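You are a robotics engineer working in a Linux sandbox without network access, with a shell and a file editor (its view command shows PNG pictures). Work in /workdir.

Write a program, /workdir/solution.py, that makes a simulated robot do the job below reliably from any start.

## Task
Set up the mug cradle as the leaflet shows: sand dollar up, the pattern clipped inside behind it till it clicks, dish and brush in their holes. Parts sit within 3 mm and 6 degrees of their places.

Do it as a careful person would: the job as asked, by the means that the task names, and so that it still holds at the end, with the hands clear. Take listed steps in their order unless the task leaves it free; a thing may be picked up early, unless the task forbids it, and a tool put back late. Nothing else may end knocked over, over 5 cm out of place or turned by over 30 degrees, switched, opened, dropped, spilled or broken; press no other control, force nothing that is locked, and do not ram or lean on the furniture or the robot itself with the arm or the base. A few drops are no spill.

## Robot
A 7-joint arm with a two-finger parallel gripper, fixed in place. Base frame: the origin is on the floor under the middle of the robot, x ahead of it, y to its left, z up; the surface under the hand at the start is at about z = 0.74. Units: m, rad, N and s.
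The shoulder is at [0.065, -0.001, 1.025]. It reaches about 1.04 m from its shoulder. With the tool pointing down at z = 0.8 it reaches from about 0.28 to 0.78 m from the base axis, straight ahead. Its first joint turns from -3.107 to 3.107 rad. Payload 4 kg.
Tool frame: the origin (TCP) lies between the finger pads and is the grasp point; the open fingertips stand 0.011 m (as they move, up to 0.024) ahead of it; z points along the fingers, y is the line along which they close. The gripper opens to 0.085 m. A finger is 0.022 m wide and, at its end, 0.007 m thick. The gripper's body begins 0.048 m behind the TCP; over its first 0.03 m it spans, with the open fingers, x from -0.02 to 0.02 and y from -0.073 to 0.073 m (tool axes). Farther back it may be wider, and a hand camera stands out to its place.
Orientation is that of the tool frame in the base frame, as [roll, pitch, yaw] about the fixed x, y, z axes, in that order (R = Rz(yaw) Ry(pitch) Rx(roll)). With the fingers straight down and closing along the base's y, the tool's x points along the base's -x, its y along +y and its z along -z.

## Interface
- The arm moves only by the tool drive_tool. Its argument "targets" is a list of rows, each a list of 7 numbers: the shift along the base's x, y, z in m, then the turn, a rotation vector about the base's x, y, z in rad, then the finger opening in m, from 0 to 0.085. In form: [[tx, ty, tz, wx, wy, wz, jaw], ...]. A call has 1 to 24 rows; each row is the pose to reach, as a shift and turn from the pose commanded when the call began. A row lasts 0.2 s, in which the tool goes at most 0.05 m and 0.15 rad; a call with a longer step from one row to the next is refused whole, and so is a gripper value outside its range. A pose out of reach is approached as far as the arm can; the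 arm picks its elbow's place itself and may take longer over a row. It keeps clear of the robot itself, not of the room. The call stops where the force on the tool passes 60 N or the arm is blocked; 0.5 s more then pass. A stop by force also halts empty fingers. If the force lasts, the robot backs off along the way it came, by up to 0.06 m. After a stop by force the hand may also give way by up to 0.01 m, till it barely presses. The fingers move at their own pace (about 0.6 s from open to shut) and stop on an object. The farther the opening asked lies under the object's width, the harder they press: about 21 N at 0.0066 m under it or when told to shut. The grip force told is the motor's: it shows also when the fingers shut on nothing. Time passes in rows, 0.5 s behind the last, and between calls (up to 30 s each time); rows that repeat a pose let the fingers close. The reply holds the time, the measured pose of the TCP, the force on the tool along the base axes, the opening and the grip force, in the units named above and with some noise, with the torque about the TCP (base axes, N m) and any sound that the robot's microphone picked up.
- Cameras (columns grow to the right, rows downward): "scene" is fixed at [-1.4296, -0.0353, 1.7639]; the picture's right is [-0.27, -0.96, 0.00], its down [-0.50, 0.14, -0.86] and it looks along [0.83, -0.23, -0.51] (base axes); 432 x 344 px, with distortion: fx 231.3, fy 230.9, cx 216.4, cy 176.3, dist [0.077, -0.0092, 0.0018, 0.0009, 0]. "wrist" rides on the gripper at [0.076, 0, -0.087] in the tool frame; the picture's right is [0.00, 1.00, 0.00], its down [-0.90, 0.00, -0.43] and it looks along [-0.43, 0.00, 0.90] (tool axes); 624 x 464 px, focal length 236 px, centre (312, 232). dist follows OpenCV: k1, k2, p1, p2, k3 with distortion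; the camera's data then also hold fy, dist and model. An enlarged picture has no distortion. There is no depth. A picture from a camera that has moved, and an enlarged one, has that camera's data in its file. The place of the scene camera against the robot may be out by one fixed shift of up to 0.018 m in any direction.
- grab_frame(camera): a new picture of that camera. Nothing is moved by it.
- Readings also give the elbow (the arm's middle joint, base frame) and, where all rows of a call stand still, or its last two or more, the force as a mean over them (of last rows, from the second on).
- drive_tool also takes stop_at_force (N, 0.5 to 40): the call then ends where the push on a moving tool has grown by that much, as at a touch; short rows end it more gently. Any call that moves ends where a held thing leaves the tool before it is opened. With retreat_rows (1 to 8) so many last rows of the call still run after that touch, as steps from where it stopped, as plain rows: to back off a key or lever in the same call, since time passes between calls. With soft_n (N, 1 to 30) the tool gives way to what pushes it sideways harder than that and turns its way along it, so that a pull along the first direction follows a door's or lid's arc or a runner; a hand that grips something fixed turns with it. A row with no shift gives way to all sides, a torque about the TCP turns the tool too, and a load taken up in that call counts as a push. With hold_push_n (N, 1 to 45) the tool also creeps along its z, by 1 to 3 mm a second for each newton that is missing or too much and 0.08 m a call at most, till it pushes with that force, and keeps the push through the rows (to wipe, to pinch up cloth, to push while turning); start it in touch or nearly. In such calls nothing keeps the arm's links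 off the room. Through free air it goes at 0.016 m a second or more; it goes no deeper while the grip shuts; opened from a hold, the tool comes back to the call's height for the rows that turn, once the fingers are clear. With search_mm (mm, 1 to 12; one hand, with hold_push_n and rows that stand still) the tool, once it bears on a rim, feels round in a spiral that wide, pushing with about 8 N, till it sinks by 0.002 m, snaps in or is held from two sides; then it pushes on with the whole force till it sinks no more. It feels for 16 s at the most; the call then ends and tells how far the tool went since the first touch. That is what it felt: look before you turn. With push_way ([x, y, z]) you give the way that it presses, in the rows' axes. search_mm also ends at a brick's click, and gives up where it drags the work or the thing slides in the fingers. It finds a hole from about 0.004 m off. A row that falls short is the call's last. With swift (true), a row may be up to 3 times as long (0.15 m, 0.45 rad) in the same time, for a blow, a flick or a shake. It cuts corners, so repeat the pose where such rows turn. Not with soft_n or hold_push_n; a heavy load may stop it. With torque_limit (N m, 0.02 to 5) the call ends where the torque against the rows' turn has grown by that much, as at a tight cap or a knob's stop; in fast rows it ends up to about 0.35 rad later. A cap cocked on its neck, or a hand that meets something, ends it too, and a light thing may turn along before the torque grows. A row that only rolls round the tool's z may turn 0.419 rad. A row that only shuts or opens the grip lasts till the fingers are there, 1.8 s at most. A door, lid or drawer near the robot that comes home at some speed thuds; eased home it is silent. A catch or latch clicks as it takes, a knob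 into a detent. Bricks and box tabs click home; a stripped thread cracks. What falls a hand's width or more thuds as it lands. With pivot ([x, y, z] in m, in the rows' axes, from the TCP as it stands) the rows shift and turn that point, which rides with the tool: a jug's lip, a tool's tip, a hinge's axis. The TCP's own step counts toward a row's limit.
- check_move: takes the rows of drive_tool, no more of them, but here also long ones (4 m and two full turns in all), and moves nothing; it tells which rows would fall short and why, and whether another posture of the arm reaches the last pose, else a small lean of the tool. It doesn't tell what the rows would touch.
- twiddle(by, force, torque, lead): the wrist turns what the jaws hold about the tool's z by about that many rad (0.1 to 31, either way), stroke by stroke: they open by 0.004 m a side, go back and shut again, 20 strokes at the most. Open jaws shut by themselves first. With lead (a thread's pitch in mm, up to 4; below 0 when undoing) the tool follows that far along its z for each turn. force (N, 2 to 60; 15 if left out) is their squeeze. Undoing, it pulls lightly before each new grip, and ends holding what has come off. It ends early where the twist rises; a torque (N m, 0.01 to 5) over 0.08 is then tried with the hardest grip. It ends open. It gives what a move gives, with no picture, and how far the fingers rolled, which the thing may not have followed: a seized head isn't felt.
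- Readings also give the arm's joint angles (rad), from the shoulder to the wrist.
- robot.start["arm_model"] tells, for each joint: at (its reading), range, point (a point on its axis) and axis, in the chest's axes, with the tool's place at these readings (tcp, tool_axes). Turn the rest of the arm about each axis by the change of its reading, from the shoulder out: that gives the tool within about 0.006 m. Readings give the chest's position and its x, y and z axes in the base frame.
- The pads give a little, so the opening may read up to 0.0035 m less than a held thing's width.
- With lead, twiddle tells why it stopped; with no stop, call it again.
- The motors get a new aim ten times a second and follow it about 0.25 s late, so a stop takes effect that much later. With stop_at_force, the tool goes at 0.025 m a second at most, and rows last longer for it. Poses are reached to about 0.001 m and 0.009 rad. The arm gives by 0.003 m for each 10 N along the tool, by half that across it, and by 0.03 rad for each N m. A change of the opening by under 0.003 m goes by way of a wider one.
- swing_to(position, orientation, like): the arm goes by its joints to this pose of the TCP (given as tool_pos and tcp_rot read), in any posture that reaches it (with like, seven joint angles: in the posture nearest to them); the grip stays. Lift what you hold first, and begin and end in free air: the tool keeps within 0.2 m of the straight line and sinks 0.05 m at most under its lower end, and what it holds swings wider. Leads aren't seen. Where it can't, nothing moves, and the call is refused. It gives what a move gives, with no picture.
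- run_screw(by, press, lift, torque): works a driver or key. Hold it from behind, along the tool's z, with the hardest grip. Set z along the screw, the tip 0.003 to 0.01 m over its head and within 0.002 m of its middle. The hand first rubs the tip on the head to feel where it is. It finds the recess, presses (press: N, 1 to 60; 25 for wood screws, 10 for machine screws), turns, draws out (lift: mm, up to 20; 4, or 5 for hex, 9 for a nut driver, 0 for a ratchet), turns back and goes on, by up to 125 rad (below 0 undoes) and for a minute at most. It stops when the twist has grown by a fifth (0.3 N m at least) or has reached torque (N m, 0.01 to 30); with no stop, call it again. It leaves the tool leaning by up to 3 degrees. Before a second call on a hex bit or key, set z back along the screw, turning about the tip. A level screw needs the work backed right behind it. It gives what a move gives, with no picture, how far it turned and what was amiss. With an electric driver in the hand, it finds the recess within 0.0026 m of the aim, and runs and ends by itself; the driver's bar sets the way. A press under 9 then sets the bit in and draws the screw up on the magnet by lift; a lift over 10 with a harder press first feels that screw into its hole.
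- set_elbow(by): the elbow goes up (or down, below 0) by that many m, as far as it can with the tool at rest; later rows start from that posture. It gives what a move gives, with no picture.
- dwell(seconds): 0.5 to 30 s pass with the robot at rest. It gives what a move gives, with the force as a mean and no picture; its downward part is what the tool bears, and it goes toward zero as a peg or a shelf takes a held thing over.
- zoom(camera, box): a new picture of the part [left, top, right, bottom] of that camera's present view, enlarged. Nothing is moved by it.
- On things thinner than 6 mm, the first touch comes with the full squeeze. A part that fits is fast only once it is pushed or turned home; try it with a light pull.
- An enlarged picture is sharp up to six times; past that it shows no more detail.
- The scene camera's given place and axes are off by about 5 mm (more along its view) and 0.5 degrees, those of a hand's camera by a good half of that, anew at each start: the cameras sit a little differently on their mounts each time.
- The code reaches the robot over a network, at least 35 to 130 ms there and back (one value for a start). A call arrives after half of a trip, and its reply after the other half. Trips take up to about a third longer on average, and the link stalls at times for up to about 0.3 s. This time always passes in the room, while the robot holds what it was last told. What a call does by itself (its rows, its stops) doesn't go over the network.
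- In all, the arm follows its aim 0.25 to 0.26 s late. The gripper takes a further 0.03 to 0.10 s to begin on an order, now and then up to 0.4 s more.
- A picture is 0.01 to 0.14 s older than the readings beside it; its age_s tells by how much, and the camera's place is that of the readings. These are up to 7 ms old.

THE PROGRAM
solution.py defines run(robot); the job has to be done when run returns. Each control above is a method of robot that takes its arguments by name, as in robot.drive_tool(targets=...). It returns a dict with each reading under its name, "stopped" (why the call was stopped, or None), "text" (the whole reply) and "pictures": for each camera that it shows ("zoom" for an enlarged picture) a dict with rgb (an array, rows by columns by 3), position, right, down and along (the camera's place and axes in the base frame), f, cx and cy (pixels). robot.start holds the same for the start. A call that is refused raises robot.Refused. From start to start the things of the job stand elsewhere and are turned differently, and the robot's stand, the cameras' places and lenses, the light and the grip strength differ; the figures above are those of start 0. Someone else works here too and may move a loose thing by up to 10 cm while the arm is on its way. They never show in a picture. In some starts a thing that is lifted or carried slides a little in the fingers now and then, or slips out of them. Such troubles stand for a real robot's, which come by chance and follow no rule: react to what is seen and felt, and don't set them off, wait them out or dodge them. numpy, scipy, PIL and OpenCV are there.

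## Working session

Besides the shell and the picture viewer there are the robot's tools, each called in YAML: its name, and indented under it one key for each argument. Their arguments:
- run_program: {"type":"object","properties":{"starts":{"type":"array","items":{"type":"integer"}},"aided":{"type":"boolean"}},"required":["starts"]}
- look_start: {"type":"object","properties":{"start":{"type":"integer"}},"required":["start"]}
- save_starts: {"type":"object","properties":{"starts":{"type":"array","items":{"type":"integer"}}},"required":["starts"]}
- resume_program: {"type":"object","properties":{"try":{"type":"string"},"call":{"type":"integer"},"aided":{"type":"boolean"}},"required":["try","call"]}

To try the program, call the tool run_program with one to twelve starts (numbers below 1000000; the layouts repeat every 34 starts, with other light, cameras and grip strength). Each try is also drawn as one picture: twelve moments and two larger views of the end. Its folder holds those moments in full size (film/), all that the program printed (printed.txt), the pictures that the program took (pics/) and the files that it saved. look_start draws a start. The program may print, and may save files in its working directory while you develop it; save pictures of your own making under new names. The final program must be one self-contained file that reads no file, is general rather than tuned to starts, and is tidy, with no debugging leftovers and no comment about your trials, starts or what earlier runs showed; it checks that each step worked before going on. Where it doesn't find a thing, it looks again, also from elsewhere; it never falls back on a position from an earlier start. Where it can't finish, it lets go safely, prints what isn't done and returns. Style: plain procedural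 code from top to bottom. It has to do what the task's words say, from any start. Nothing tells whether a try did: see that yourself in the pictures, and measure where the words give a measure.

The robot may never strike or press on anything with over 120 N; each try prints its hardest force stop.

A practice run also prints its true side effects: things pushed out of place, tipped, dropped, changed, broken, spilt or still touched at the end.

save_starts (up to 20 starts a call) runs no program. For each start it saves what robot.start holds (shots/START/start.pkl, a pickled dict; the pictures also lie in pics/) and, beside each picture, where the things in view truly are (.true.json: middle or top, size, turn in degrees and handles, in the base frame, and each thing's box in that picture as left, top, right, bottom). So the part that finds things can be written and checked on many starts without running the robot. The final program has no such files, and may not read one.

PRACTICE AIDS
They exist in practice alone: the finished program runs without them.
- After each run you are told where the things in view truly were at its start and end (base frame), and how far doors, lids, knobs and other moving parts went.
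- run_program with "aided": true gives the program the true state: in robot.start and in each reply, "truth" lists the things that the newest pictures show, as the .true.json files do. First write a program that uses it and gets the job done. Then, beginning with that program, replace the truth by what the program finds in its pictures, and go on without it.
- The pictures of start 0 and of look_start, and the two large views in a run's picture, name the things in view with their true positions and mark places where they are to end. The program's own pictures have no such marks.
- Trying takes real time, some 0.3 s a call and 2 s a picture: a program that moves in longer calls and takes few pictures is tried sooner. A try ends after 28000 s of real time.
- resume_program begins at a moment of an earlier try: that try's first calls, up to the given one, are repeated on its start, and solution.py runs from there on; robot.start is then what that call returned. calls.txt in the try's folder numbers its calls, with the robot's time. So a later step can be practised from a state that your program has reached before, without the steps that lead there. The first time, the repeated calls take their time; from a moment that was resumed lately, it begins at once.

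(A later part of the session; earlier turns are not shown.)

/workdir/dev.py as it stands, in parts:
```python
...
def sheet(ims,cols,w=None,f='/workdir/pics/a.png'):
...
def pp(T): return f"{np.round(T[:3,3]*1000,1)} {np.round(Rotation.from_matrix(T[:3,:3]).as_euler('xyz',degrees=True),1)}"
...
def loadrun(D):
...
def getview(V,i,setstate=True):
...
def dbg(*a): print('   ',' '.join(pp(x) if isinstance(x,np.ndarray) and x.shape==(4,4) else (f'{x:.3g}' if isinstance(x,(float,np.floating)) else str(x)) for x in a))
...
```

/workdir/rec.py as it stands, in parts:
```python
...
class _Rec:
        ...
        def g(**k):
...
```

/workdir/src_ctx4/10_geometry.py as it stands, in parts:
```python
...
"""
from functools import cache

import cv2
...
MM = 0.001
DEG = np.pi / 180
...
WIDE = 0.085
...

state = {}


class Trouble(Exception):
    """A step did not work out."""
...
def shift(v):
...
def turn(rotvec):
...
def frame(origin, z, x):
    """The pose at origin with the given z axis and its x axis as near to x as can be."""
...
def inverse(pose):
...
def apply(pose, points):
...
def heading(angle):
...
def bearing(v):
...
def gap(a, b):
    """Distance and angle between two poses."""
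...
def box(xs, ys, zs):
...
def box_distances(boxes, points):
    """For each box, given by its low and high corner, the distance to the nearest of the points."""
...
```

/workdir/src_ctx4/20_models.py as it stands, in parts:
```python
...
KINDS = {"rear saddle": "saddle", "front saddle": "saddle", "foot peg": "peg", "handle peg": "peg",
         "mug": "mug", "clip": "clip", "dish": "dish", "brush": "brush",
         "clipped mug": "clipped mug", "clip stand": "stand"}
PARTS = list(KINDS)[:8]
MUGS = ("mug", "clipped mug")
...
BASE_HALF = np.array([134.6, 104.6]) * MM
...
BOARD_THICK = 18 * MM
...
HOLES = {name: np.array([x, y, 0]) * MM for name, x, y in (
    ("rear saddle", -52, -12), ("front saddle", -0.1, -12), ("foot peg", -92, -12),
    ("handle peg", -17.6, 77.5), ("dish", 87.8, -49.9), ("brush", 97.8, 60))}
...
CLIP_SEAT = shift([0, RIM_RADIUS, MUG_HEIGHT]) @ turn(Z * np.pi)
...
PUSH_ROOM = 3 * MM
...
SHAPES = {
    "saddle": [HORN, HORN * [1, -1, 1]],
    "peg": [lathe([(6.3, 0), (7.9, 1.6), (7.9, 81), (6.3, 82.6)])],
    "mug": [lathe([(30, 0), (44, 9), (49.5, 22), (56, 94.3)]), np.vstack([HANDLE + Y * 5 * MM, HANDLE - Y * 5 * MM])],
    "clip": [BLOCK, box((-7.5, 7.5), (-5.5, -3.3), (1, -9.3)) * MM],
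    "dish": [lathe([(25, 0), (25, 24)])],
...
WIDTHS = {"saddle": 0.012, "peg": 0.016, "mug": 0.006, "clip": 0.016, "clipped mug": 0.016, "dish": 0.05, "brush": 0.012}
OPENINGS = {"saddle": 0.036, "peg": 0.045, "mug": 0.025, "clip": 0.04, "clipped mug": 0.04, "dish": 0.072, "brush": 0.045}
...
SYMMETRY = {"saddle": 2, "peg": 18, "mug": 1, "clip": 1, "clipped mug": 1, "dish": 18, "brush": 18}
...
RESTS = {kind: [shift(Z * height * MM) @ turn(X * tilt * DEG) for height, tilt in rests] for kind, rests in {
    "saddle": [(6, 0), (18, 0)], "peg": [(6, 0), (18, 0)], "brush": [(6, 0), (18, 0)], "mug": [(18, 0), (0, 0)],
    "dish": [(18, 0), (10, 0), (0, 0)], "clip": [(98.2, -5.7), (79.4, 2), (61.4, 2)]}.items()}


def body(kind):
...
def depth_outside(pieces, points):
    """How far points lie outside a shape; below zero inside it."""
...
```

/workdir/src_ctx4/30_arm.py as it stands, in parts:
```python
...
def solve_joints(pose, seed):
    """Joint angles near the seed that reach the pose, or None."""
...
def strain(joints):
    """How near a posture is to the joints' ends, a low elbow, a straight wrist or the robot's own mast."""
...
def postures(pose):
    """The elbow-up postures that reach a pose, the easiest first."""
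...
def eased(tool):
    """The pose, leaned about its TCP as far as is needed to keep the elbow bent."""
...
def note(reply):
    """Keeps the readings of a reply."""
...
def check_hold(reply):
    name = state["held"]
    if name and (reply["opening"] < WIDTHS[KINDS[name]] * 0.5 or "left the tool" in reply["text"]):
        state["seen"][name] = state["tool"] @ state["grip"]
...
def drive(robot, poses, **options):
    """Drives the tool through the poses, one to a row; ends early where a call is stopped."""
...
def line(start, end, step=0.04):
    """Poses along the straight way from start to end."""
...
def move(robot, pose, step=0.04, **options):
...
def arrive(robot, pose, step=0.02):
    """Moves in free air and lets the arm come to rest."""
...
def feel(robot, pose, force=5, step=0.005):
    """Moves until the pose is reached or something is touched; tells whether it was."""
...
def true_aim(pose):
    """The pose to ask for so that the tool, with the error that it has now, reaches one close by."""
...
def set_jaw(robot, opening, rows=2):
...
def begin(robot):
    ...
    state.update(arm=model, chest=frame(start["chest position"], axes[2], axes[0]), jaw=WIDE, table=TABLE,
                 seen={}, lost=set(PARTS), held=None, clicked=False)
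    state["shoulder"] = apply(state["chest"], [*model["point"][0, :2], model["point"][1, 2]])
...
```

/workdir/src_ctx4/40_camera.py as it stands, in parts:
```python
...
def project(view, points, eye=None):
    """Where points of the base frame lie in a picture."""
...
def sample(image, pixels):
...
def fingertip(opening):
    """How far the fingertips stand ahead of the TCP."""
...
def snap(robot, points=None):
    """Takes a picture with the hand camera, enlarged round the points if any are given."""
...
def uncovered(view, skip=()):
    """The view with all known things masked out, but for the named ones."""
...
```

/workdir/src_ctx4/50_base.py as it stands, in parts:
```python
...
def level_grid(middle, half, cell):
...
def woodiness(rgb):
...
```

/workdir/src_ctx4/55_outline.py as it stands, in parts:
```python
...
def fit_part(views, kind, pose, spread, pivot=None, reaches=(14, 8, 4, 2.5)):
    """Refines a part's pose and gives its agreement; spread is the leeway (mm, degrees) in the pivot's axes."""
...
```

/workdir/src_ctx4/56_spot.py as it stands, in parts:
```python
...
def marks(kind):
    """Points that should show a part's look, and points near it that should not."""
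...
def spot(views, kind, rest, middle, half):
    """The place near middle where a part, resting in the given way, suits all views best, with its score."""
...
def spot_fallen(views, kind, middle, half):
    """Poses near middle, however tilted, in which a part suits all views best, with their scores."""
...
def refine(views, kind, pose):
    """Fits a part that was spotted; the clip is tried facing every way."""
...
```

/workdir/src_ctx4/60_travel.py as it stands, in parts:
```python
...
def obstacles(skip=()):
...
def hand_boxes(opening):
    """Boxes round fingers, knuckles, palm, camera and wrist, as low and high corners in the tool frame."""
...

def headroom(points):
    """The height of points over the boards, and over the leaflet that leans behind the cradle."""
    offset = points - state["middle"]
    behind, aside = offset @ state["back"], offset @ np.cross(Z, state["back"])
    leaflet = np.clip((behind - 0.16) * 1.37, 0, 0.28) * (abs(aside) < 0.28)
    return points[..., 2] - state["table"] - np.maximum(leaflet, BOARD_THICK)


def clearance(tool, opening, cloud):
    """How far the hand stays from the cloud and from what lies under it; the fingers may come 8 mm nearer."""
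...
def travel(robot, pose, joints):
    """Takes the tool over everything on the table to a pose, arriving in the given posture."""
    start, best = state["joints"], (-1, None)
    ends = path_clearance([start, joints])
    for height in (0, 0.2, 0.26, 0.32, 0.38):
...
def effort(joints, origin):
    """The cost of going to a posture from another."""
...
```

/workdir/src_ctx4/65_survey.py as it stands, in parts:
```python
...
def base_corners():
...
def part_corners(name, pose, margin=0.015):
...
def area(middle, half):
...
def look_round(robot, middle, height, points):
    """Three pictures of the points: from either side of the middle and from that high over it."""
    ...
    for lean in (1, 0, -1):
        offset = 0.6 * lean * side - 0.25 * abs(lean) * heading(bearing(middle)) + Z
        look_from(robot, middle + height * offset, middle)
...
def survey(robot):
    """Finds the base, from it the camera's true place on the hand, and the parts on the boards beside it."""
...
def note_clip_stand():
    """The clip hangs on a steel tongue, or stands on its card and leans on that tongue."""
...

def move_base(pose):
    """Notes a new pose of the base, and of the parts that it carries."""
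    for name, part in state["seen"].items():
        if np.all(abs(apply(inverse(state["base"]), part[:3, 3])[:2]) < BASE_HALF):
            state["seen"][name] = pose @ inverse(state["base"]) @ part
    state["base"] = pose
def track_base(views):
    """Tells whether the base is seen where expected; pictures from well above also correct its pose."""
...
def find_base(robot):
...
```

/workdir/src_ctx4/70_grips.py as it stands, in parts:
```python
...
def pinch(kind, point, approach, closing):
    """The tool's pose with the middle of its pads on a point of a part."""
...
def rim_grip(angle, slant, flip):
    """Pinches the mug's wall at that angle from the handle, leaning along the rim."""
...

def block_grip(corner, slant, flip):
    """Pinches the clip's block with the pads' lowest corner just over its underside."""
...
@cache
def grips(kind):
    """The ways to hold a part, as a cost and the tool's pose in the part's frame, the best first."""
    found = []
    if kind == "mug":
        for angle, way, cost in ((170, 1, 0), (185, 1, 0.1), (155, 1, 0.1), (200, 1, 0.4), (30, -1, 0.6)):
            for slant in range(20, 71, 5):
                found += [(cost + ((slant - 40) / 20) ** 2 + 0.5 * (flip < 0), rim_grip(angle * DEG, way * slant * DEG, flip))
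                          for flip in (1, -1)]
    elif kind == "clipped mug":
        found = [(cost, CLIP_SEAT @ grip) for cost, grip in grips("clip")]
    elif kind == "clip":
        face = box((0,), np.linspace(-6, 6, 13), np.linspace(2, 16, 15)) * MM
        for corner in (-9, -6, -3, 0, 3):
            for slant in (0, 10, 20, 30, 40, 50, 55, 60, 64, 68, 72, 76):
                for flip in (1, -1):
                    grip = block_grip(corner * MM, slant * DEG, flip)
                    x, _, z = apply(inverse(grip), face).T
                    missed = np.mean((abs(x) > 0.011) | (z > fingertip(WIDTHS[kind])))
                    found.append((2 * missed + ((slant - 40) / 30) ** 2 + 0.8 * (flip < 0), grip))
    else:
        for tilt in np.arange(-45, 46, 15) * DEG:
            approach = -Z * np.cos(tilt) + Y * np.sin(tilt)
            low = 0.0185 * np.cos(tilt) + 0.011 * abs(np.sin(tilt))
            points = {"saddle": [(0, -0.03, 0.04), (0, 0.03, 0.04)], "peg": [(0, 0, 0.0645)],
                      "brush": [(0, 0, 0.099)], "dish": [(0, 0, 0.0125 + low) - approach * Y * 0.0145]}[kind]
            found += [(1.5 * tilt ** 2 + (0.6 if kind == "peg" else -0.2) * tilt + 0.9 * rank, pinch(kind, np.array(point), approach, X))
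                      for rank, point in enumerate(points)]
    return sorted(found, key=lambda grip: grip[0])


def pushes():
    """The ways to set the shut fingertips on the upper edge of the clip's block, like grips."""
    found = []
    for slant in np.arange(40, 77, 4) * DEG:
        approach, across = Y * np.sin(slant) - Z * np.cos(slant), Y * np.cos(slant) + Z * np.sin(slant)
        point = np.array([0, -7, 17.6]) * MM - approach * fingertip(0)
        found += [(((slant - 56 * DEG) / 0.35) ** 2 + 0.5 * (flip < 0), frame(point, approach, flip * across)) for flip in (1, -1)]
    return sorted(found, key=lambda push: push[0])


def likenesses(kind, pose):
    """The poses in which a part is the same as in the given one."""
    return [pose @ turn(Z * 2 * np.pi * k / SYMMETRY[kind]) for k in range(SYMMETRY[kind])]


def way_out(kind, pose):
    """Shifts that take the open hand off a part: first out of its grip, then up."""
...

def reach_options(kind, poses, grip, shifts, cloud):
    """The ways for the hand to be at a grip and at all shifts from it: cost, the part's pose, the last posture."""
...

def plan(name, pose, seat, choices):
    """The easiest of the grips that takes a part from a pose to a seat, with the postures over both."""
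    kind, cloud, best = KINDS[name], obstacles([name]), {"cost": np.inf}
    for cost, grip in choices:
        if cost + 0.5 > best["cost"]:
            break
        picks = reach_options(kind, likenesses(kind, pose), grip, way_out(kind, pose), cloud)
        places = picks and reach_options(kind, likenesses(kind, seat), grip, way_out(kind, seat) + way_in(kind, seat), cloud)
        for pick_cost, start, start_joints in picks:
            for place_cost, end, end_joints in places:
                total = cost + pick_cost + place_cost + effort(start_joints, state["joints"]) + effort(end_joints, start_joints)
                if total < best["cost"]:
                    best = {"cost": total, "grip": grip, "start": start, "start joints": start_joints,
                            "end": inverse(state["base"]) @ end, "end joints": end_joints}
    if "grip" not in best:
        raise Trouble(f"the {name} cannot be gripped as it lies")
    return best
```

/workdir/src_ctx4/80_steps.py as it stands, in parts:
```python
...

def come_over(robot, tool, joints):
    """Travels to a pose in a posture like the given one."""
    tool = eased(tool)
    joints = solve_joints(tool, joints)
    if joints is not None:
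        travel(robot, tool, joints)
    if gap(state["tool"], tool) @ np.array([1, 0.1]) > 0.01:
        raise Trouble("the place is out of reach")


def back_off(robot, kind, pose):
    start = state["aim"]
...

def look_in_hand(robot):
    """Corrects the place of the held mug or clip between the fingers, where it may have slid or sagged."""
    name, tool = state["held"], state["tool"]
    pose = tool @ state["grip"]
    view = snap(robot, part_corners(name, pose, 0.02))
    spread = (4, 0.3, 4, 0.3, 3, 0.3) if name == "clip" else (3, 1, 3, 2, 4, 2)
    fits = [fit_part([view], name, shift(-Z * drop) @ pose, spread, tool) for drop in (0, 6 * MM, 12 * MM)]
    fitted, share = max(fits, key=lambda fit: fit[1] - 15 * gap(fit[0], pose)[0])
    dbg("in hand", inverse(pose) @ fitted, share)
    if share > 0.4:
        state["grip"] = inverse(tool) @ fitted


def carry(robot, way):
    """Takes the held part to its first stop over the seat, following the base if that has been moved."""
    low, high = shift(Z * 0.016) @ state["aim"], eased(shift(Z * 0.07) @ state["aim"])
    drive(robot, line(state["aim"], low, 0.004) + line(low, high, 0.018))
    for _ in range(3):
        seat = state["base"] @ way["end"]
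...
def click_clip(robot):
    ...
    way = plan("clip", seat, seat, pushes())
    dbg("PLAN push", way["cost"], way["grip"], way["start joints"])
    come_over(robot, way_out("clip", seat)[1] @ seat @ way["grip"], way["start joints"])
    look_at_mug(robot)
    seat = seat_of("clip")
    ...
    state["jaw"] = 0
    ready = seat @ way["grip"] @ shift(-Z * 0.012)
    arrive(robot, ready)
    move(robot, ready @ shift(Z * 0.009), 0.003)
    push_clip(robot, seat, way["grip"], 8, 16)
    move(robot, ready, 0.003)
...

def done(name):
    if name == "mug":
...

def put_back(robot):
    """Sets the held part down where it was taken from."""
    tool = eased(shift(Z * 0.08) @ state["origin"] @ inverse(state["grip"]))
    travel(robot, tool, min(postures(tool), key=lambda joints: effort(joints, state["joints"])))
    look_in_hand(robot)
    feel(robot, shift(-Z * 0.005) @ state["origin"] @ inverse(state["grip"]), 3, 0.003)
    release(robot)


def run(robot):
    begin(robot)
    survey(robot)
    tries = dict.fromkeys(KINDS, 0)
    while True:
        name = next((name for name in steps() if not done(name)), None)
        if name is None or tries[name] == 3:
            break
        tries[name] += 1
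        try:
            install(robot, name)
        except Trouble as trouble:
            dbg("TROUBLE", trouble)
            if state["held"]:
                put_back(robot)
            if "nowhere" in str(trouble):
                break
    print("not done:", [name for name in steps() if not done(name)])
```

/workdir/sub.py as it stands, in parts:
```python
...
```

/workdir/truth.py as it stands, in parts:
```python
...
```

View /workdir/pics/a.png

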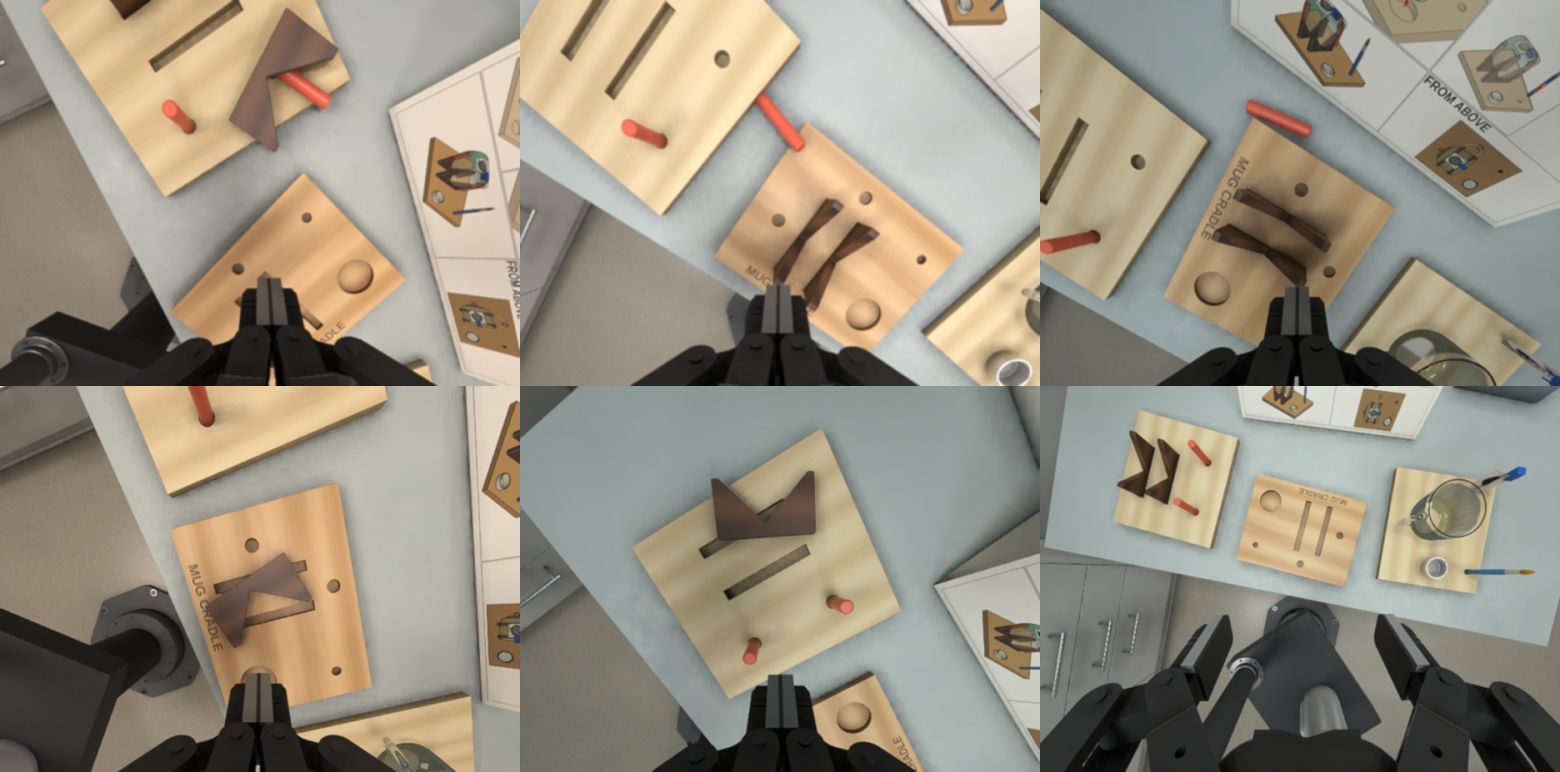

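```bash
cd /workdir && cat > e.py <<'E'
from sub import *
sub('10','from functools import cache\n','from collections import namedtuple\nfrom functools import cache\n')
sub('10','state = {}\n','Grip = namedtuple("Grip", "cost pose width opening")\nstate = {}\n')
sub('20','''"clip": [(98.2, -5.7), (79.4, 2), (61.4, 2)]}.items()}
''','''"clip": [(98.2, -5.7), (79.4, 2), (61.4, 2)],
    "clipped mug": [(18, 0), (0, 0)]}.items()}
# How a part is set down to be gripped anew, and where the base has room for that.
STOPOVERS = {kind: shift(Z * height * MM) @ turn(X * 90 * DEG) @ shift(-Z * middle * MM)
             for kind, height, middle in (("saddle", 59.7, 33), ("peg", 7.9, 41), ("brush", 6, 75), ("dish", 25, 12))}
FREE_PLACES = np.array([(52, 25, 0), (-95, 62, 0), (45, -62, 0)]) * MM
END_FOR_END = shift(Z * 82.6 * MM) @ turn(X * np.pi)
''')
sub('30','reply["opening"] < WIDTHS[KINDS[name]] * 0.5','reply["opening"] < state["way"]["grip"].width * 0.5')
sub('30','held=None, clicked=False)','held=None, clicked=False, misses=[], boards=np.zeros((0, 3)))')
fn('detect','''
def upright(pose):
    return pose[2, 2] > 0.97


def fallen_fits(views, kind, middle, half):
    """Fits of a part that may lie any way; a rod gets a level x axis."""
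    fits = []
    for _, guess in spot_fallen(views, kind, middle, half):
        pose, share = fit_part(views, kind, guess, (5, 5, 5, 8, 8, 8))
        if kind != "saddle":
            pose = frame(pose[:3, 3], pose[:3, 2], np.cross(Z, pose[:3, 2]))
        if share > 0.6 and apply(pose, np.vstack(SHAPES[kind]))[:, 2].min() > state["table"] - 4 * MM:
            fits.append((pose @ END_FOR_END if kind == "peg" and pose[2, 2] < 0 else pose, share - 0.1))
    return fits


def detect(views, name, middle, half):
    """Looks for a part near middle; notes its pose and tells whether it was found."""
    kind, fits = KINDS[name], []
    views = [uncovered(view, [other for other in KINDS if other == name or KINDS[other] != kind]) for view in views]
    spots = sorted((spot(views, kind, rest, middle, half) for rest in RESTS[kind]), key=lambda found: -found[0])
    for score, guess in spots[:2]:
        if score > 0.25:
            pose, share = refine(views, kind, guess)
            fits += [(pose, share + score - spots[0][0])] * bool(share > 0.45)
    if name in state["seen"] and kind in ("saddle", "peg", "brush"):
        fits += fallen_fits([uncovered(view, [name]) for view in views], kind, middle, half)
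    for pose, share in fits:
        dbg("detect", name, pose, share)
    if fits:
        state["seen"][name] = max(fits, key=lambda fit: fit[1])[0]
        state["lost"].discard(name)
    return bool(fits)
''')
fn('headroom','''
def headroom(points):
    """The height of points over the boards, and over the leaflet that leans behind the cradle."""
    offset = points - state["middle"]
    behind, aside = offset @ state["back"], offset @ np.cross(Z, state["back"])
    leaflet = np.clip((behind - 0.16) * 1.37, 0, 0.28) * (abs(aside) < 0.28)
    return points[..., 2] - state["table"] - np.maximum(leaflet, BOARD_THICK)
''')
fn('clearance','''
def clearance(tool, opening, cloud, gripping=False):
    """How far the hand stays from the cloud and from what lies under it.

    The fingers may come 8 mm nearer, and for gripping they may go down to the table.
    """
    boxes = hand_boxes(opening)
    corners = apply(tool, boxes[:, np.indices((2, 2, 2)).reshape(3, -1).T, np.arange(3)])
    heights = headroom(corners)
    if gripping:
        heights[:4] = corners[:4, :, 2] - state["table"]
    room = np.minimum(box_distances(boxes, apply(inverse(tool), cloud)), heights.min(1))
    return min(room[:2].min() + 8 * MM, room[2:].min())
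''')
fn('swing','''
def raise_elbow(robot):
    if abs(state["joints"][2]) > 0.5:
        check_hold(note(robot.set_elbow(by=0.3)))


def swing(robot, poses, path):
    """Follows a path by the joints, in stages; a stage that the robot refuses is driven instead."""
    ends = np.linspace(-1, len(path) - 1, len(path) // 8 + 2).astype(int)
    for last, row in zip(ends, ends[1:]):
        orientation = Rotation.from_matrix(poses[row][:3, :3]).as_euler("xyz").tolist()
        try:
            reply = note(robot.swing_to(position=poses[row][:3, 3].tolist(), orientation=orientation, like=path[row].tolist()))
            state["aim"] = state["tool"] if reply["stopped"] else poses[row]
            check_hold(reply)
        except robot.Refused:
            reply = drive(robot, line(state["aim"], poses[last + 1]) + poses[last + 2:row + 1])
        if reply["stopped"]:
            raise Trouble("the arm met something on its way")
''')
sub('60','''    start, best = state["joints"], (-1, None)
''','''    raise_elbow(robot)
    start, best = state["joints"], (-1, None)
''')
sub('65','offset = 0.6 * lean * side - 0.25 * abs(lean) * heading(bearing(middle)) + Z','offset = 0.6 * lean * side + (0.1 - 0.5 * abs(lean)) * heading(bearing(middle)) + Z')
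fn('find','''
def recheck(views, middle):
    """Looks anew for the wooden parts round a place that are no longer as they were last seen."""
    for name in PARTS[:4]:
        pose = state["seen"].get(name)
        if pose is not None and np.linalg.norm(pose[:2, 3] - middle[:2]) < 0.15 and not mug_in_cradle():
            if fit_part([uncovered(view, [name]) for view in views], KINDS[name], pose, (1, 1, 1, 2, 2, 2))[1] < 0.4:
                state["lost"].add(name)
                detect(views, name, middle, 0.2)


def find(robot, name):
    """Looks for a part, first round its last place and then all over the table."""
    side = np.cross(Z, state["back"])
    places = [state["middle"] + aside * side + behind * state["back"]
              for aside, behind in ((0.32, 0.04), (-0.32, 0.04), (0, 0), (0.55, -0.1), (-0.55, -0.1), (0, -0.15))]
    if name in state["seen"]:
        last = state["seen"][name][:3, 3]
        places = sorted(places + [last], key=lambda place: np.linalg.norm(place - last))
    state["lost"].add(name)
    for place in places:
        place = np.r_[place[:2], state["table"] + 0.04]
        views = look_round(robot, place, 0.33, area(place, 0.2))
        if detect(views, name, place, 0.2):
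            return recheck(views, place)
    raise Trouble(f"the {name} is nowhere in sight")
''')
fn('study','''
def note_boards(views, middle):
    """Notes the tops of the boards round a fallen part, to keep the fingers off them."""
    ground, votes = level_grid(np.r_[middle[:2], state["table"] + BOARD_THICK], 0.1, 3 * MM), 0
    for view in map(uncovered, views):
        pixels = project(view, ground)
        wood = woodiness(sample(view["rgb"], pixels) * state["gain"]) > 0.3
        votes = votes + (sample(view["free"], pixels) > 0.99) * np.where(wood, 1, -2)
    state["boards"] = ground[cv2.morphologyEx(np.uint8(votes > 0), cv2.MORPH_OPEN, np.ones((3, 3))) > 0]


def study(robot, name):
    """Takes a close look at a loose part."""
    pose = state["seen"][name]
    middle = apply(pose, marks(KINDS[name])[0].mean(0))
    points = area(middle, 0.11) if name == "mug" else part_corners(name, pose, 0.025 if upright(pose) else 0.04)
    views = look_round(robot, middle, 0.22, points)
    if not detect(views, name, middle, 0.05):
        state["lost"].add(name)
        raise Trouble(f"the {name} is not where it was")
    if name not in ("mug", "clip"):
        note_boards(views, middle)
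''')
# grips
fn('block_grip','''
def corner_grips(cost, corner, down, ahead, slant, width, opening):
    """Both grips whose pads reach down to a point with one corner, the hand leaning by the slant towards ahead."""
    approach, across = down * np.cos(slant) + ahead * np.sin(slant), ahead * np.cos(slant) - down * np.sin(slant)
    point = corner + across * 0.011 - approach * fingertip(width)
    return [Grip(cost + 0.8 * (flip < 0), frame(point, approach, flip * across), width, opening) for flip in (1, -1)]


def spare_grips(kind):
    """Grips for a part that has fallen over."""
    found, slants = [], np.arange(0, 61, 15) * DEG
    if kind == "saddle":
        for side in (-1, 1):
            for slant in slants[1:]:
                corner = np.array([-3.7, 56 * side, 33.25]) * MM
                found += corner_grips(3 + 4 * (slant - 0.7) ** 2, corner, -X, -side * Y, slant, 0.0665, WIDE)
            for tilt in np.arange(60, 166, 15) * DEG:
                pose = pinch(kind, np.array([0, 0.04 * side, 0.03]), -Z * np.cos(tilt) - side * Y * np.sin(tilt), X)
                found.append(Grip(3, pose, WIDTHS[kind], OPENINGS[kind]))
    if kind in ("peg", "brush"):
        width = WIDTHS[kind]
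        for rank, height in enumerate((0.068, 0.055, 0.041)):
            for slant in slants:
                for cost, play in ((3, 0.018), (4, 0.008)):
                    corner = Y * (width / 2 - 2.3 * MM) + Z * height
                    found += corner_grips(cost + 0.4 * rank + 4 * (slant - 0.7) ** 2, corner, Y, -Z, slant, width, width + play)
    if kind == "peg":
        for slant in slants[:4]:
            found += corner_grips(6, np.array([-11 + 14 * slant, 5.7, 41.3]) * MM, Y, X, slant, 0.0826, WIDE)
    return found
''')
fn('grips','''
@cache
def grips(kind):
    """The ways to hold a part, with the tool's pose in the part's frame, the best first."""
    found, jaws = spare_grips(kind), (WIDTHS[kind], OPENINGS[kind])
    if kind == "mug":
        for angle, way, cost in ((170, 1, 0), (185, 1, 0.1), (155, 1, 0.1), (200, 1, 0.4), (30, -1, 0.6)):
            for slant in range(20, 71, 5):
                found += [Grip(cost + ((slant - 40) / 20) ** 2 + 0.5 * (flip < 0), rim_grip(angle * DEG, way * slant * DEG, flip), *jaws)
                          for flip in (1, -1)]
    elif kind == "clipped mug":
        found += [grip._replace(pose=CLIP_SEAT @ grip.pose) for grip in grips("clip")]
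    elif kind == "clip":
        face = box((0,), np.linspace(-6, 6, 13), np.linspace(2, 16, 15)) * MM
        for corner in (-9, -6, -3, 0, 3):
            for slant in (0, 10, 20, 30, 40, 50, 55, 60, 64, 68, 72, 76):
                for grip in corner_grips(((slant - 40) / 30) ** 2, np.array([0, corner, 2.5]) * MM, -Z, Y, slant * DEG, *jaws):
                    x, _, z = apply(inverse(grip.pose), face).T
                    missed = np.mean((abs(x) > 0.011) | (z > fingertip(grip.width)))
                    found.append(grip._replace(cost=grip.cost + 2 * missed))
    else:
        for tilt in np.arange(-45, 46, 15) * DEG:
            approach = -Z * np.cos(tilt) + Y * np.sin(tilt)
            low = 0.0185 * np.cos(tilt) + 0.011 * abs(np.sin(tilt))
            points = {"saddle": [(0, -0.03, 0.04), (0, 0.03, 0.04)], "peg": [(0, 0, 0.0645)],
                      "brush": [(0, 0, 0.099)], "dish": [(0, 0, 0.0125 + low) - approach * Y * 0.0145]}[kind]
            cost = 1.5 * tilt ** 2 + (0.6 if kind == "peg" else -0.2) * tilt
            found += [Grip(cost + 0.9 * rank, pinch(kind, np.array(point), approach, X), *jaws) for rank, point in enumerate(points)]
    return sorted(found, key=lambda grip: grip.cost)
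''')
fn('pushes','''
def pushes():
    """The ways to set the shut fingertips on the upper edge of the clip's block, like grips."""
    found, jaws = [], (WIDTHS["clip"], OPENINGS["clip"])
    for slant in np.arange(40, 77, 4) * DEG:
        approach, across = Y * np.sin(slant) - Z * np.cos(slant), Y * np.cos(slant) + Z * np.sin(slant)
        point = np.array([0, -7, 17.6]) * MM - approach * fingertip(0)
        found += [Grip(((slant - 56 * DEG) / 0.35) ** 2 + 0.5 * (flip < 0), frame(point, approach, flip * across), *jaws)
                  for flip in (1, -1)]
    return sorted(found, key=lambda push: push.cost)
''')
fn('likenesses','''
def likenesses(kind, pose):
    """The poses in which a part is the same as in the given one."""
    ends = [pose] + [pose @ END_FOR_END] * bool(kind == "peg" and pose[2, 2] < 0.5)
    return [end @ turn(Z * 2 * np.pi * k / SYMMETRY[kind]) for end in ends for k in range(SYMMETRY[kind])]
''')
fn('reach_options','''
def reach_options(poses, grip, shifts, cloud):
    """The ways for the hand to be at a grip and at all shifts from it: cost, the part's pose, the last posture."""
    options = []
    for pose in poses:
        room = clearance(pose @ grip.pose, grip.width, cloud, True)
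        if room < 9 * MM:
            continue
        tools = [pose @ grip.pose] + [eased(step @ pose @ grip.pose) for step in shifts]
        room = min([room] + [clearance(tool, grip.opening, cloud, True) for tool in tools])
        misses = sum(gap(tools[0], missed) @ np.array([1, 0.05]) < 0.02 for missed in state["misses"])
        for joints in postures(tools[0]) if room > 9 * MM else []:
            cost = 0.005 / room + strain(joints) + (0.3 / joints[3]) ** 6 + 1.5 * misses
            for tool in tools[1:]:
                joints = joints if joints is None else solve_joints(tool, joints)
            if joints is not None:
                options.append((cost, pose, joints))
    return options
''')
fn('plan','''
def plan(name, pose, seat, choices):
    """The easiest of the grips that takes a part from a pose to a seat, with the postures over both."""
    kind, cloud, best = KINDS[name], np.vstack([obstacles([name]), state["boards"]]), {"cost": np.inf}
    for grip in choices:
        if grip.cost + 0.5 > best["cost"]:
            break
        picks = reach_options(likenesses(kind, pose), grip, way_out(kind, pose), cloud)
        places = picks and reach_options(likenesses(kind, seat), grip, way_out(kind, seat) + way_in(kind, seat), cloud)
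        for pick_cost, start, start_joints in picks:
            for place_cost, end, end_joints in places:
                total = grip.cost + pick_cost + place_cost + effort(start_joints, state["joints"]) + effort(end_joints, start_joints)
                if total < best["cost"]:
                    best = {"cost": total, "grip": grip, "start": start, "start joints": start_joints,
                            "end": inverse(state["base"]) @ end, "end joints": end_joints, "stopover": False}
    return best


def plan_stopover(name, seat, place):
    """The easiest way to set a part down at a place so that a new grip takes it from there to its seat."""
    kind, cloud, best = KINDS[name], obstacles([name]), {"cost": np.inf}
    for degrees in range(0, 180 if kind == "peg" else 360, 30):
        rest = shift(place) @ turn(Z * degrees * DEG) @ STOPOVERS.get(kind, np.eye(4))
        if depth_outside(body(kind), apply(inverse(rest), cloud)).min() > 8 * MM:
            onward = plan(name, rest, seat, grips(kind))["cost"]
            way = plan(name, state["seen"][name], rest, grips(kind)) if onward < best["cost"] else best
            if way["cost"] + onward < best["cost"]:
                best = {**way, "cost": way["cost"] + onward, "stopover": True}
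    return best


def choose_way(name, seat):
    """A way to bring a part to its seat, or else to a stopover."""
    way = plan(name, state["seen"][name], seat, grips(KINDS[name]))
    for place in [*apply(state["base"], FREE_PLACES), *state["cleared"]]:
        if way["cost"] > 25 and name != "clip":
            way = min(way, plan_stopover(name, seat, place), key=lambda found: found["cost"])
    if way["cost"] == np.inf:
        raise Trouble(f"the {name} cannot be gripped as it lies")
    return way
''')
sub('30','misses=[], ','misses=[], cleared=[], ')
E
python3 e.py && cat > t.py <<'E'
from dev import *
ims=[]
for R,i,name in (('026_start11',13,'rear saddle'),('026_start7',21,'foot peg'),('026_start4',22,'foot peg'),('031_start3',13,'rear saddle'),('031_start13',17,'front saddle')):
    V=loadrun(R); vs=[getview(V,k) for k in range(i,i+3)]; kind=KINDS[name]
    state.update(misses=[],cleared=[]); print(R)
    mug_in_cradle=lambda:False
    mid=state['seen'][name][:3,3]; t0=time.time()
    detect(vs,name,mid,0.2); recheck(vs,mid); P=state['seen'][name]; m=apply(P,marks(kind)[0].mean(0))
    note_boards(vs,m)
    im=vs[1]['rgb'].copy()
    for q in project(vs[1],state['boards']): cv2.circle(im,(int(q[0]),int(q[1])),0,(0,0,255),-1)
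    t1=time.time()
    try:
        w=choose_way(name,seat_of(name)); g=w['grip']; print(f'{t1-t0:.0f}s {time.time()-t1:.0f}s',w['cost'],w['stopover'],g.cost,g.width,g.opening,pp(g.pose),w['start joints'],w['end joints'])
        for b in hand_boxes(g.opening)[:2]:
            cv2.polylines(im,[cv2.convexHull(project(vs[1],apply(w['start']@g.pose,box(*b.T))).astype(np.int32))],True,(0,255,0),1)
    except Trouble as e: print(e,time.time()-t1)
    ims.append(im)
sheet(ims,3,520)
E
python3 t.py | cut -c1-200
```

```text
026_start11
    detect rear saddle [102.1 669.3 775.6] [ -87.2  -77.8 -102.7] 0.844Traceback (most recent call last):
  File "/workdir/t.py", line 8, in <module>
    detect(vs,name,mid,0.2); recheck(vs,mid); P=state['seen'][name]; m=apply(P,marks(kind)[0].mean(0))
                             ~~~~~~~^^^^^^^^
  File "/workdir/src/65_survey.py", line 90, in recheck
    if pose is not None and np.linalg.norm(pose[:2, 3] - middle[:2]) < 0.15 and not mug_in_cradle():
                                                                                    ^^^^^^^^^^^^^
NameError: name 'mug_in_cradle' is not defined
```

```bash
cd /workdir && cat > e.py <<'E'
from sub import *
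fn('come_over','''
def come_over(robot, tool, joints):
    """Travels to a pose in a posture like the given one."""
    tool = eased(tool)
    joints = solve_joints(tool, joints)
    if joints is not None:
        travel(robot, tool, joints)
        raise_elbow(robot)
    if gap(state["tool"], tool) @ np.array([1, 0.1]) > 0.01:
        raise Trouble("the place is out of reach")
''')
fn('take','''
def close_in(robot, name, pose, grip):
    """Brings the open fingers round a part and shuts them; gives the part's pose, or None where that fails."""
    arrive(robot, eased(way_out(KINDS[name], pose)[0] @ pose @ grip.pose), 0.015)
    if grip.opening - grip.width < 0.015:
        pose = look_at_part(robot, name, pose)
    if pose is None or (feel(robot, true_aim(pose @ grip.pose)) and gap(state["tool"], pose @ grip.pose)[0] > 3 * MM):
        return None
    pose = look_at_part(robot, name, pose)
    if pose is not None:
        move(robot, true_aim(pose @ grip.pose))
        set_jaw(robot, 0)
        dbg("gripped", state["opening"], state["force"])
        if abs(state["opening"] - grip.width + MM) < 3 * MM:
            return pose
        set_jaw(robot, grip.opening)
    return None


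def take(robot, name, way):
    """Takes hold of a part, checking by sight and by touch that it is where it was."""
    kind, pose, grip = KINDS[name], way["start"], way["grip"]
    state["jaw"] = grip.opening
    state["misses"].append(pose @ grip.pose)
    come_over(robot, way_out(kind, pose)[1] @ pose @ grip.pose, way["start joints"])
    seen = look_at_part(robot, name, pose)
    if seen is not None:
        seen = close_in(robot, name, seen, grip)
        if seen is None:
            back_off(robot, kind, pose)
    if seen is None:
        state["lost"].add(name)
        raise Trouble(f"the {name} is not where it was")
    held = inverse(state["tool"]) @ seen
    state.update(held=name, way=way, grip=shift(-Y * (held @ grip.pose)[1, 3]) @ held, origin=seen, boards=np.zeros((0, 3)))
    del state["seen"][name], state["misses"][-1]
''')
fn('look_in_hand','''
def look_in_hand(robot):
    """Corrects the place of the held part between the fingers, where it may have slid or sagged."""
    name, tool = state["held"], state["tool"]
    pose = tool @ state["grip"]
    view = snap(robot, part_corners(name, pose, 0.02))
    if name in (*MUGS, "clip"):
        spread = (4, 0.3, 4, 0.3, 3, 0.3) if name == "clip" else (3, 1, 3, 2, 4, 2)
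        guesses = [shift(-Z * drop * MM) @ pose for drop in (0, 6, 12)]
    else:
        spread = (3, 0.2, 3, 0.5, 8, 0.5)
        guesses = [tool @ turn(Y * sag * DEG) @ state["grip"] for sag in (0, -8, 8, -20, 20)]
    fits = [fit_part([view], KINDS[name], guess, spread, tool) for guess in guesses]
    fitted, share = max(fits, key=lambda fit: fit[1] - 15 * gap(fit[0], pose)[0] * (name in (*MUGS, "clip")))
    dbg("in hand", inverse(pose) @ fitted, share)
    if share > 0.4:
        state["grip"] = inverse(tool) @ fitted
''')
fn('carry','''
def lift(robot):
    low, high = shift(Z * 0.016) @ state["aim"], eased(shift(Z * 0.07) @ state["aim"])
    drive(robot, line(state["aim"], low, 0.004) + line(low, high, 0.018))


def carry(robot, way):
    """Takes the held part to its first stop over the seat, following the base if that has been moved."""
    lift(robot)
    for _ in range(3):
        seat = state["base"] @ way["end"]
        come_over(robot, way_in(KINDS[state["held"]], seat)[1] @ seat @ inverse(state["grip"]), way["end joints"])
        if not over_base(seat) or track_base([snap(robot, base_corners())]):
            return
        find_base(robot)
    raise Trouble("the cradle base does not stay in its place")
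''')
sub('65','''def move_base(pose):
    """Notes a new pose of the base, and of the parts that it carries."""
    for name, part in state["seen"].items():
        if np.all(abs(apply(inverse(state["base"]), part[:3, 3])[:2]) < BASE_HALF):
''','''def over_base(pose):
    return np.all(abs(apply(inverse(state["base"]), pose[:3, 3])[:2]) < BASE_HALF)


def move_base(pose):
    """Notes a new pose of the base, and of the parts that it carries."""
    for name, part in state["seen"].items():
        if over_base(part):
''')
fn('bed_mug','''
def hover(robot, pose, heights):
    """Holds the part over a pose at one height after another, going by how it is seen to sit in the fingers."""
    for height in heights:
        look_in_hand(robot)
        arrive(robot, eased(shift(Z * height) @ pose @ inverse(state["grip"])), 0.008)
    look_in_hand(robot)


def set_down(robot, pose, force):
    """Lowers the held part till it bears in the given pose."""
    hover(robot, pose, (0.016, 0.012))
    stop = lower(robot, pose, 0.008, force)
    dbg("   set down", stop @ state["base"][:3, :3] * 1e3, state["force"])
    if stop[2] > 8 * MM:
        raise Trouble(f"the {state['held']} does not come down into its place")
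    state["grip"] = inverse(state["tool"]) @ pose
''')
sub('80','''    dbg("PLAN push", way["cost"], way["grip"], way["start joints"])
    come_over(robot, way_out("clip", seat)[1] @ seat @ way["grip"], way["start joints"])
''','''    if way["cost"] == np.inf:
        raise Trouble("the clip is out of the fingertips' reach")
    push = way["grip"].pose
    dbg("PLAN push", way["cost"], push, way["start joints"])
    come_over(robot, way_out("clip", seat)[1] @ seat @ push, way["start joints"])
''')
sub('80','ready = seat @ way["grip"] @ shift','ready = seat @ push @ shift')
sub('80','push_clip(robot, seat, way["grip"], 8, 16)','push_clip(robot, seat, push, 8, 16)')
sub('80','''def done(name):''','''def mug_in_cradle():
    return any(map(on_saddles, MUGS))


def done(name):''')
fn('inspect','''
def inspect(robot):
    """Measures from three sides how the parts sit on the base; one that the mug hides stays as it was last seen."""
    names = [name for name in steps() if name != "clip" and near_seat(name, 20, 15)]
    hidden = PARTS[:4] * mug_in_cradle()
    for _ in range(3):
        middle = apply(state["base"], [-0.08, 0, 0.04])
        views = look_round(robot, middle, 0.3, np.vstack([base_corners()] + [part_corners(name, seat_of(name)) for name in names]))
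        if track_base(views):
            break
        find_base(robot)
    for name in names:
        if name in MUGS:
            pose, share = fit_resting(views, name, state["seen"][name])
        else:
            pose, share = fit_part([uncovered(view, [name]) for view in views], KINDS[name], seat_of(name), (0.5, 0.5, 1, 1, 1, 1))
        dbg("inspect", name, inverse(seat_of(name)) @ pose, share)
        if share > (0.6 if name in hidden else 0.4):
            state["seen"][name] = pose
        elif name not in hidden:
            state["lost"].add(name)
''')
fn('install','''
def fetch(robot, name):
    """Takes hold of a part with a grip that suits the place where it is to go."""
    if not near_seat(name, 20, 15) and (name in ("mug", "clip") or not upright(state["seen"][name])):
        study(robot, name)
        if name == "clip":
            note_clip_stand()
        elif name == "mug":
            state["cleared"].append(state["seen"][name][:3, 3])
    way = choose_way(name, seat_of(name))
    dbg("PLAN", name, way["stopover"], way["cost"], way["grip"].pose, way["start joints"], way["end joints"])
    take(robot, name, way)


def deliver(robot, name):
    """Brings the held part to its place and lets it go; the mug gets room behind it if the clip is still to come."""
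    way = state["way"]
    if name in MUGS and gap(state["tool"] @ state["grip"], seat_of(name))[0] < 0.03:
        arrive(robot, shift(Z * 0.014) @ state["aim"], 0.004)
    else:
        carry(robot, way)
    end = state["base"] @ way["end"]
    if way["stopover"]:
        set_down(robot, end, 2.5)
    elif name == "clip":
        hang_clip(robot)
    elif name in MUGS:
        set_down(robot, end @ shift(Z * PUSH_ROOM * (name == "mug")), 6)
    else:
        if not upright(state["origin"]):
            hover(robot, end, (0.04, 0.03))
        insert(robot, end)
    release(robot)


def install(robot, name):
    """One try at a step of the leaflet."""
    if name in state["lost"]:
        find(robot, name)
    if not done(name) and not (name == "clip" and near_seat(name, 8, 15)):
        if not state["held"]:
            fetch(robot, name)
        deliver(robot, name)
        if state["way"]["stopover"]:
            return
    if name == "clip":
        click_clip(robot)
    if name not in (*PARTS[:3], "dish") or look_at_part(robot, name, state["seen"][name]) is None:
        inspect(robot)
''')
fn('put_back','''
def put_back(robot):
    """Sets the held part down where it was taken from."""
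    origin = state["origin"]
    lift(robot)
    come_over(robot, shift(Z * 0.08) @ origin @ inverse(state["grip"]), state["way"]["start joints"])
    if state["held"] == "clip":
        hover(robot, origin @ shift(Y * 8 * MM), (0.075, 0.016))
    if upright(origin) and state["held"] in HOLES and 3 * MM < origin[2, 3] - state["table"] < 14 * MM:
        insert(robot, origin)
    else:
        set_down(robot, origin, 3)
    release(robot)
''')
fn('run','''
def run(robot):
    begin(robot)
    survey(robot)
    tries = dict.fromkeys(KINDS, 0)
    while True:
        name = state["held"] or next((name for name in steps() if not done(name)), None)
        if name is None or tries[name] == 6:
            break
        tries[name] += 1
        try:
            install(robot, name)
        except Trouble as trouble:
            dbg("TROUBLE", trouble)
            if state["held"] and tries[name] % 2 == 0:
                put_back(robot)
            if "nowhere" in str(trouble):
                break
    print("not done:", [name for name in steps() if not done(name)])
''')
E
python3 e.py && sed -i '/mug_in_cradle/d' t.py && python3 t.py | cut -c1-200
```

```text
026_start11
    detect rear saddle [102.1 669.3 775.6] [ -87.2  -77.8 -102.7] 0.844
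3s 20s 126.12099225488332 True 4.568079106132801 0.0665 0.085 [ 15.6 -49.8  33.2] [  90.   -0. -105.] [ 1.46  1.17 -0.    0.43  0.01  1.51 -0.06] [ 1.67  0.85 -0.    1.84 -1.78 -1.38  0.46]
026_start7
    detect foot peg [536.3 389.2 747.4] [-72.4   0.  162.8] 0.755
    detect foot peg [536.3 389.1 747.4] [ 72.3  -0.  -17.2] 0.764
    detect foot peg [536.4 389.3 747.3] [-72.7   0.  162.8] 0.755
    detect foot peg [536.4 389.4 747.3] [-72.5   0.  162.9] 0.779
1s 1s 4.250425968647159 False 3.124469567881677 0.016 0.034 [  0.  -20.6  70.5] [-180.   60.  -90.] [ 0.55  0.68  0.01  1.55 -0.22  0.76  0.88] [ 1.26  0.86 -0.    1.65  0.94  1.38  0.58]
026_start4
    detect foot peg [339.1 748.4 747.2] [89.8  0.  57.8] 0.8
    detect foot peg [339.1 748.5 747.2] [ -89.8   -0.  -122.2] 0.798
    detect foot peg [409.5 705.2 743.9] [  87.2    0.  -121.4] 0.769
    detect foot peg [409.  704.4 747.3] [-89.9  -0.   57.9] 0.798
the foot peg cannot be gripped as it lies 32.47117209434509
031_start3
    detect rear saddle [287.5 424.9 765.6] [ -35.3  -89.2 -176.1] 0.764
2s 9s 8.015759587602043 True 3.768079106132801 0.0665 0.085 [15.6 49.8 33.2] [ 90.   0. -75.] [ 0.99  0.42 -0.03  2.12  0.07  0.33 -0.05] [ 0.19  0.76 -0.    2.2  -1.71  1.28 -0.18]
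031_start13
    detect front saddle [ 62.1 708.3 764. ] [176.9 -89.3 109.1] 0.826
    detect front saddle [ 62.1 708.3 763.9] [176.8 -89.4 109.2] 0.822
    detect front saddle [ 62.1 708.3 764.1] [178.  -89.2 107.9] 0.827
2s 8s 21.384224938653634 True 3.029171385246629 0.0665 0.085 [ 16.1 -60.3  33.2] [-90.   0.  45.] [ 1.96  1.35 -0.    0.37  0.78  1.55 -1.75] [ 0.99  0.94 -0.    0.97 -0.34  1.94 -0.47]
```

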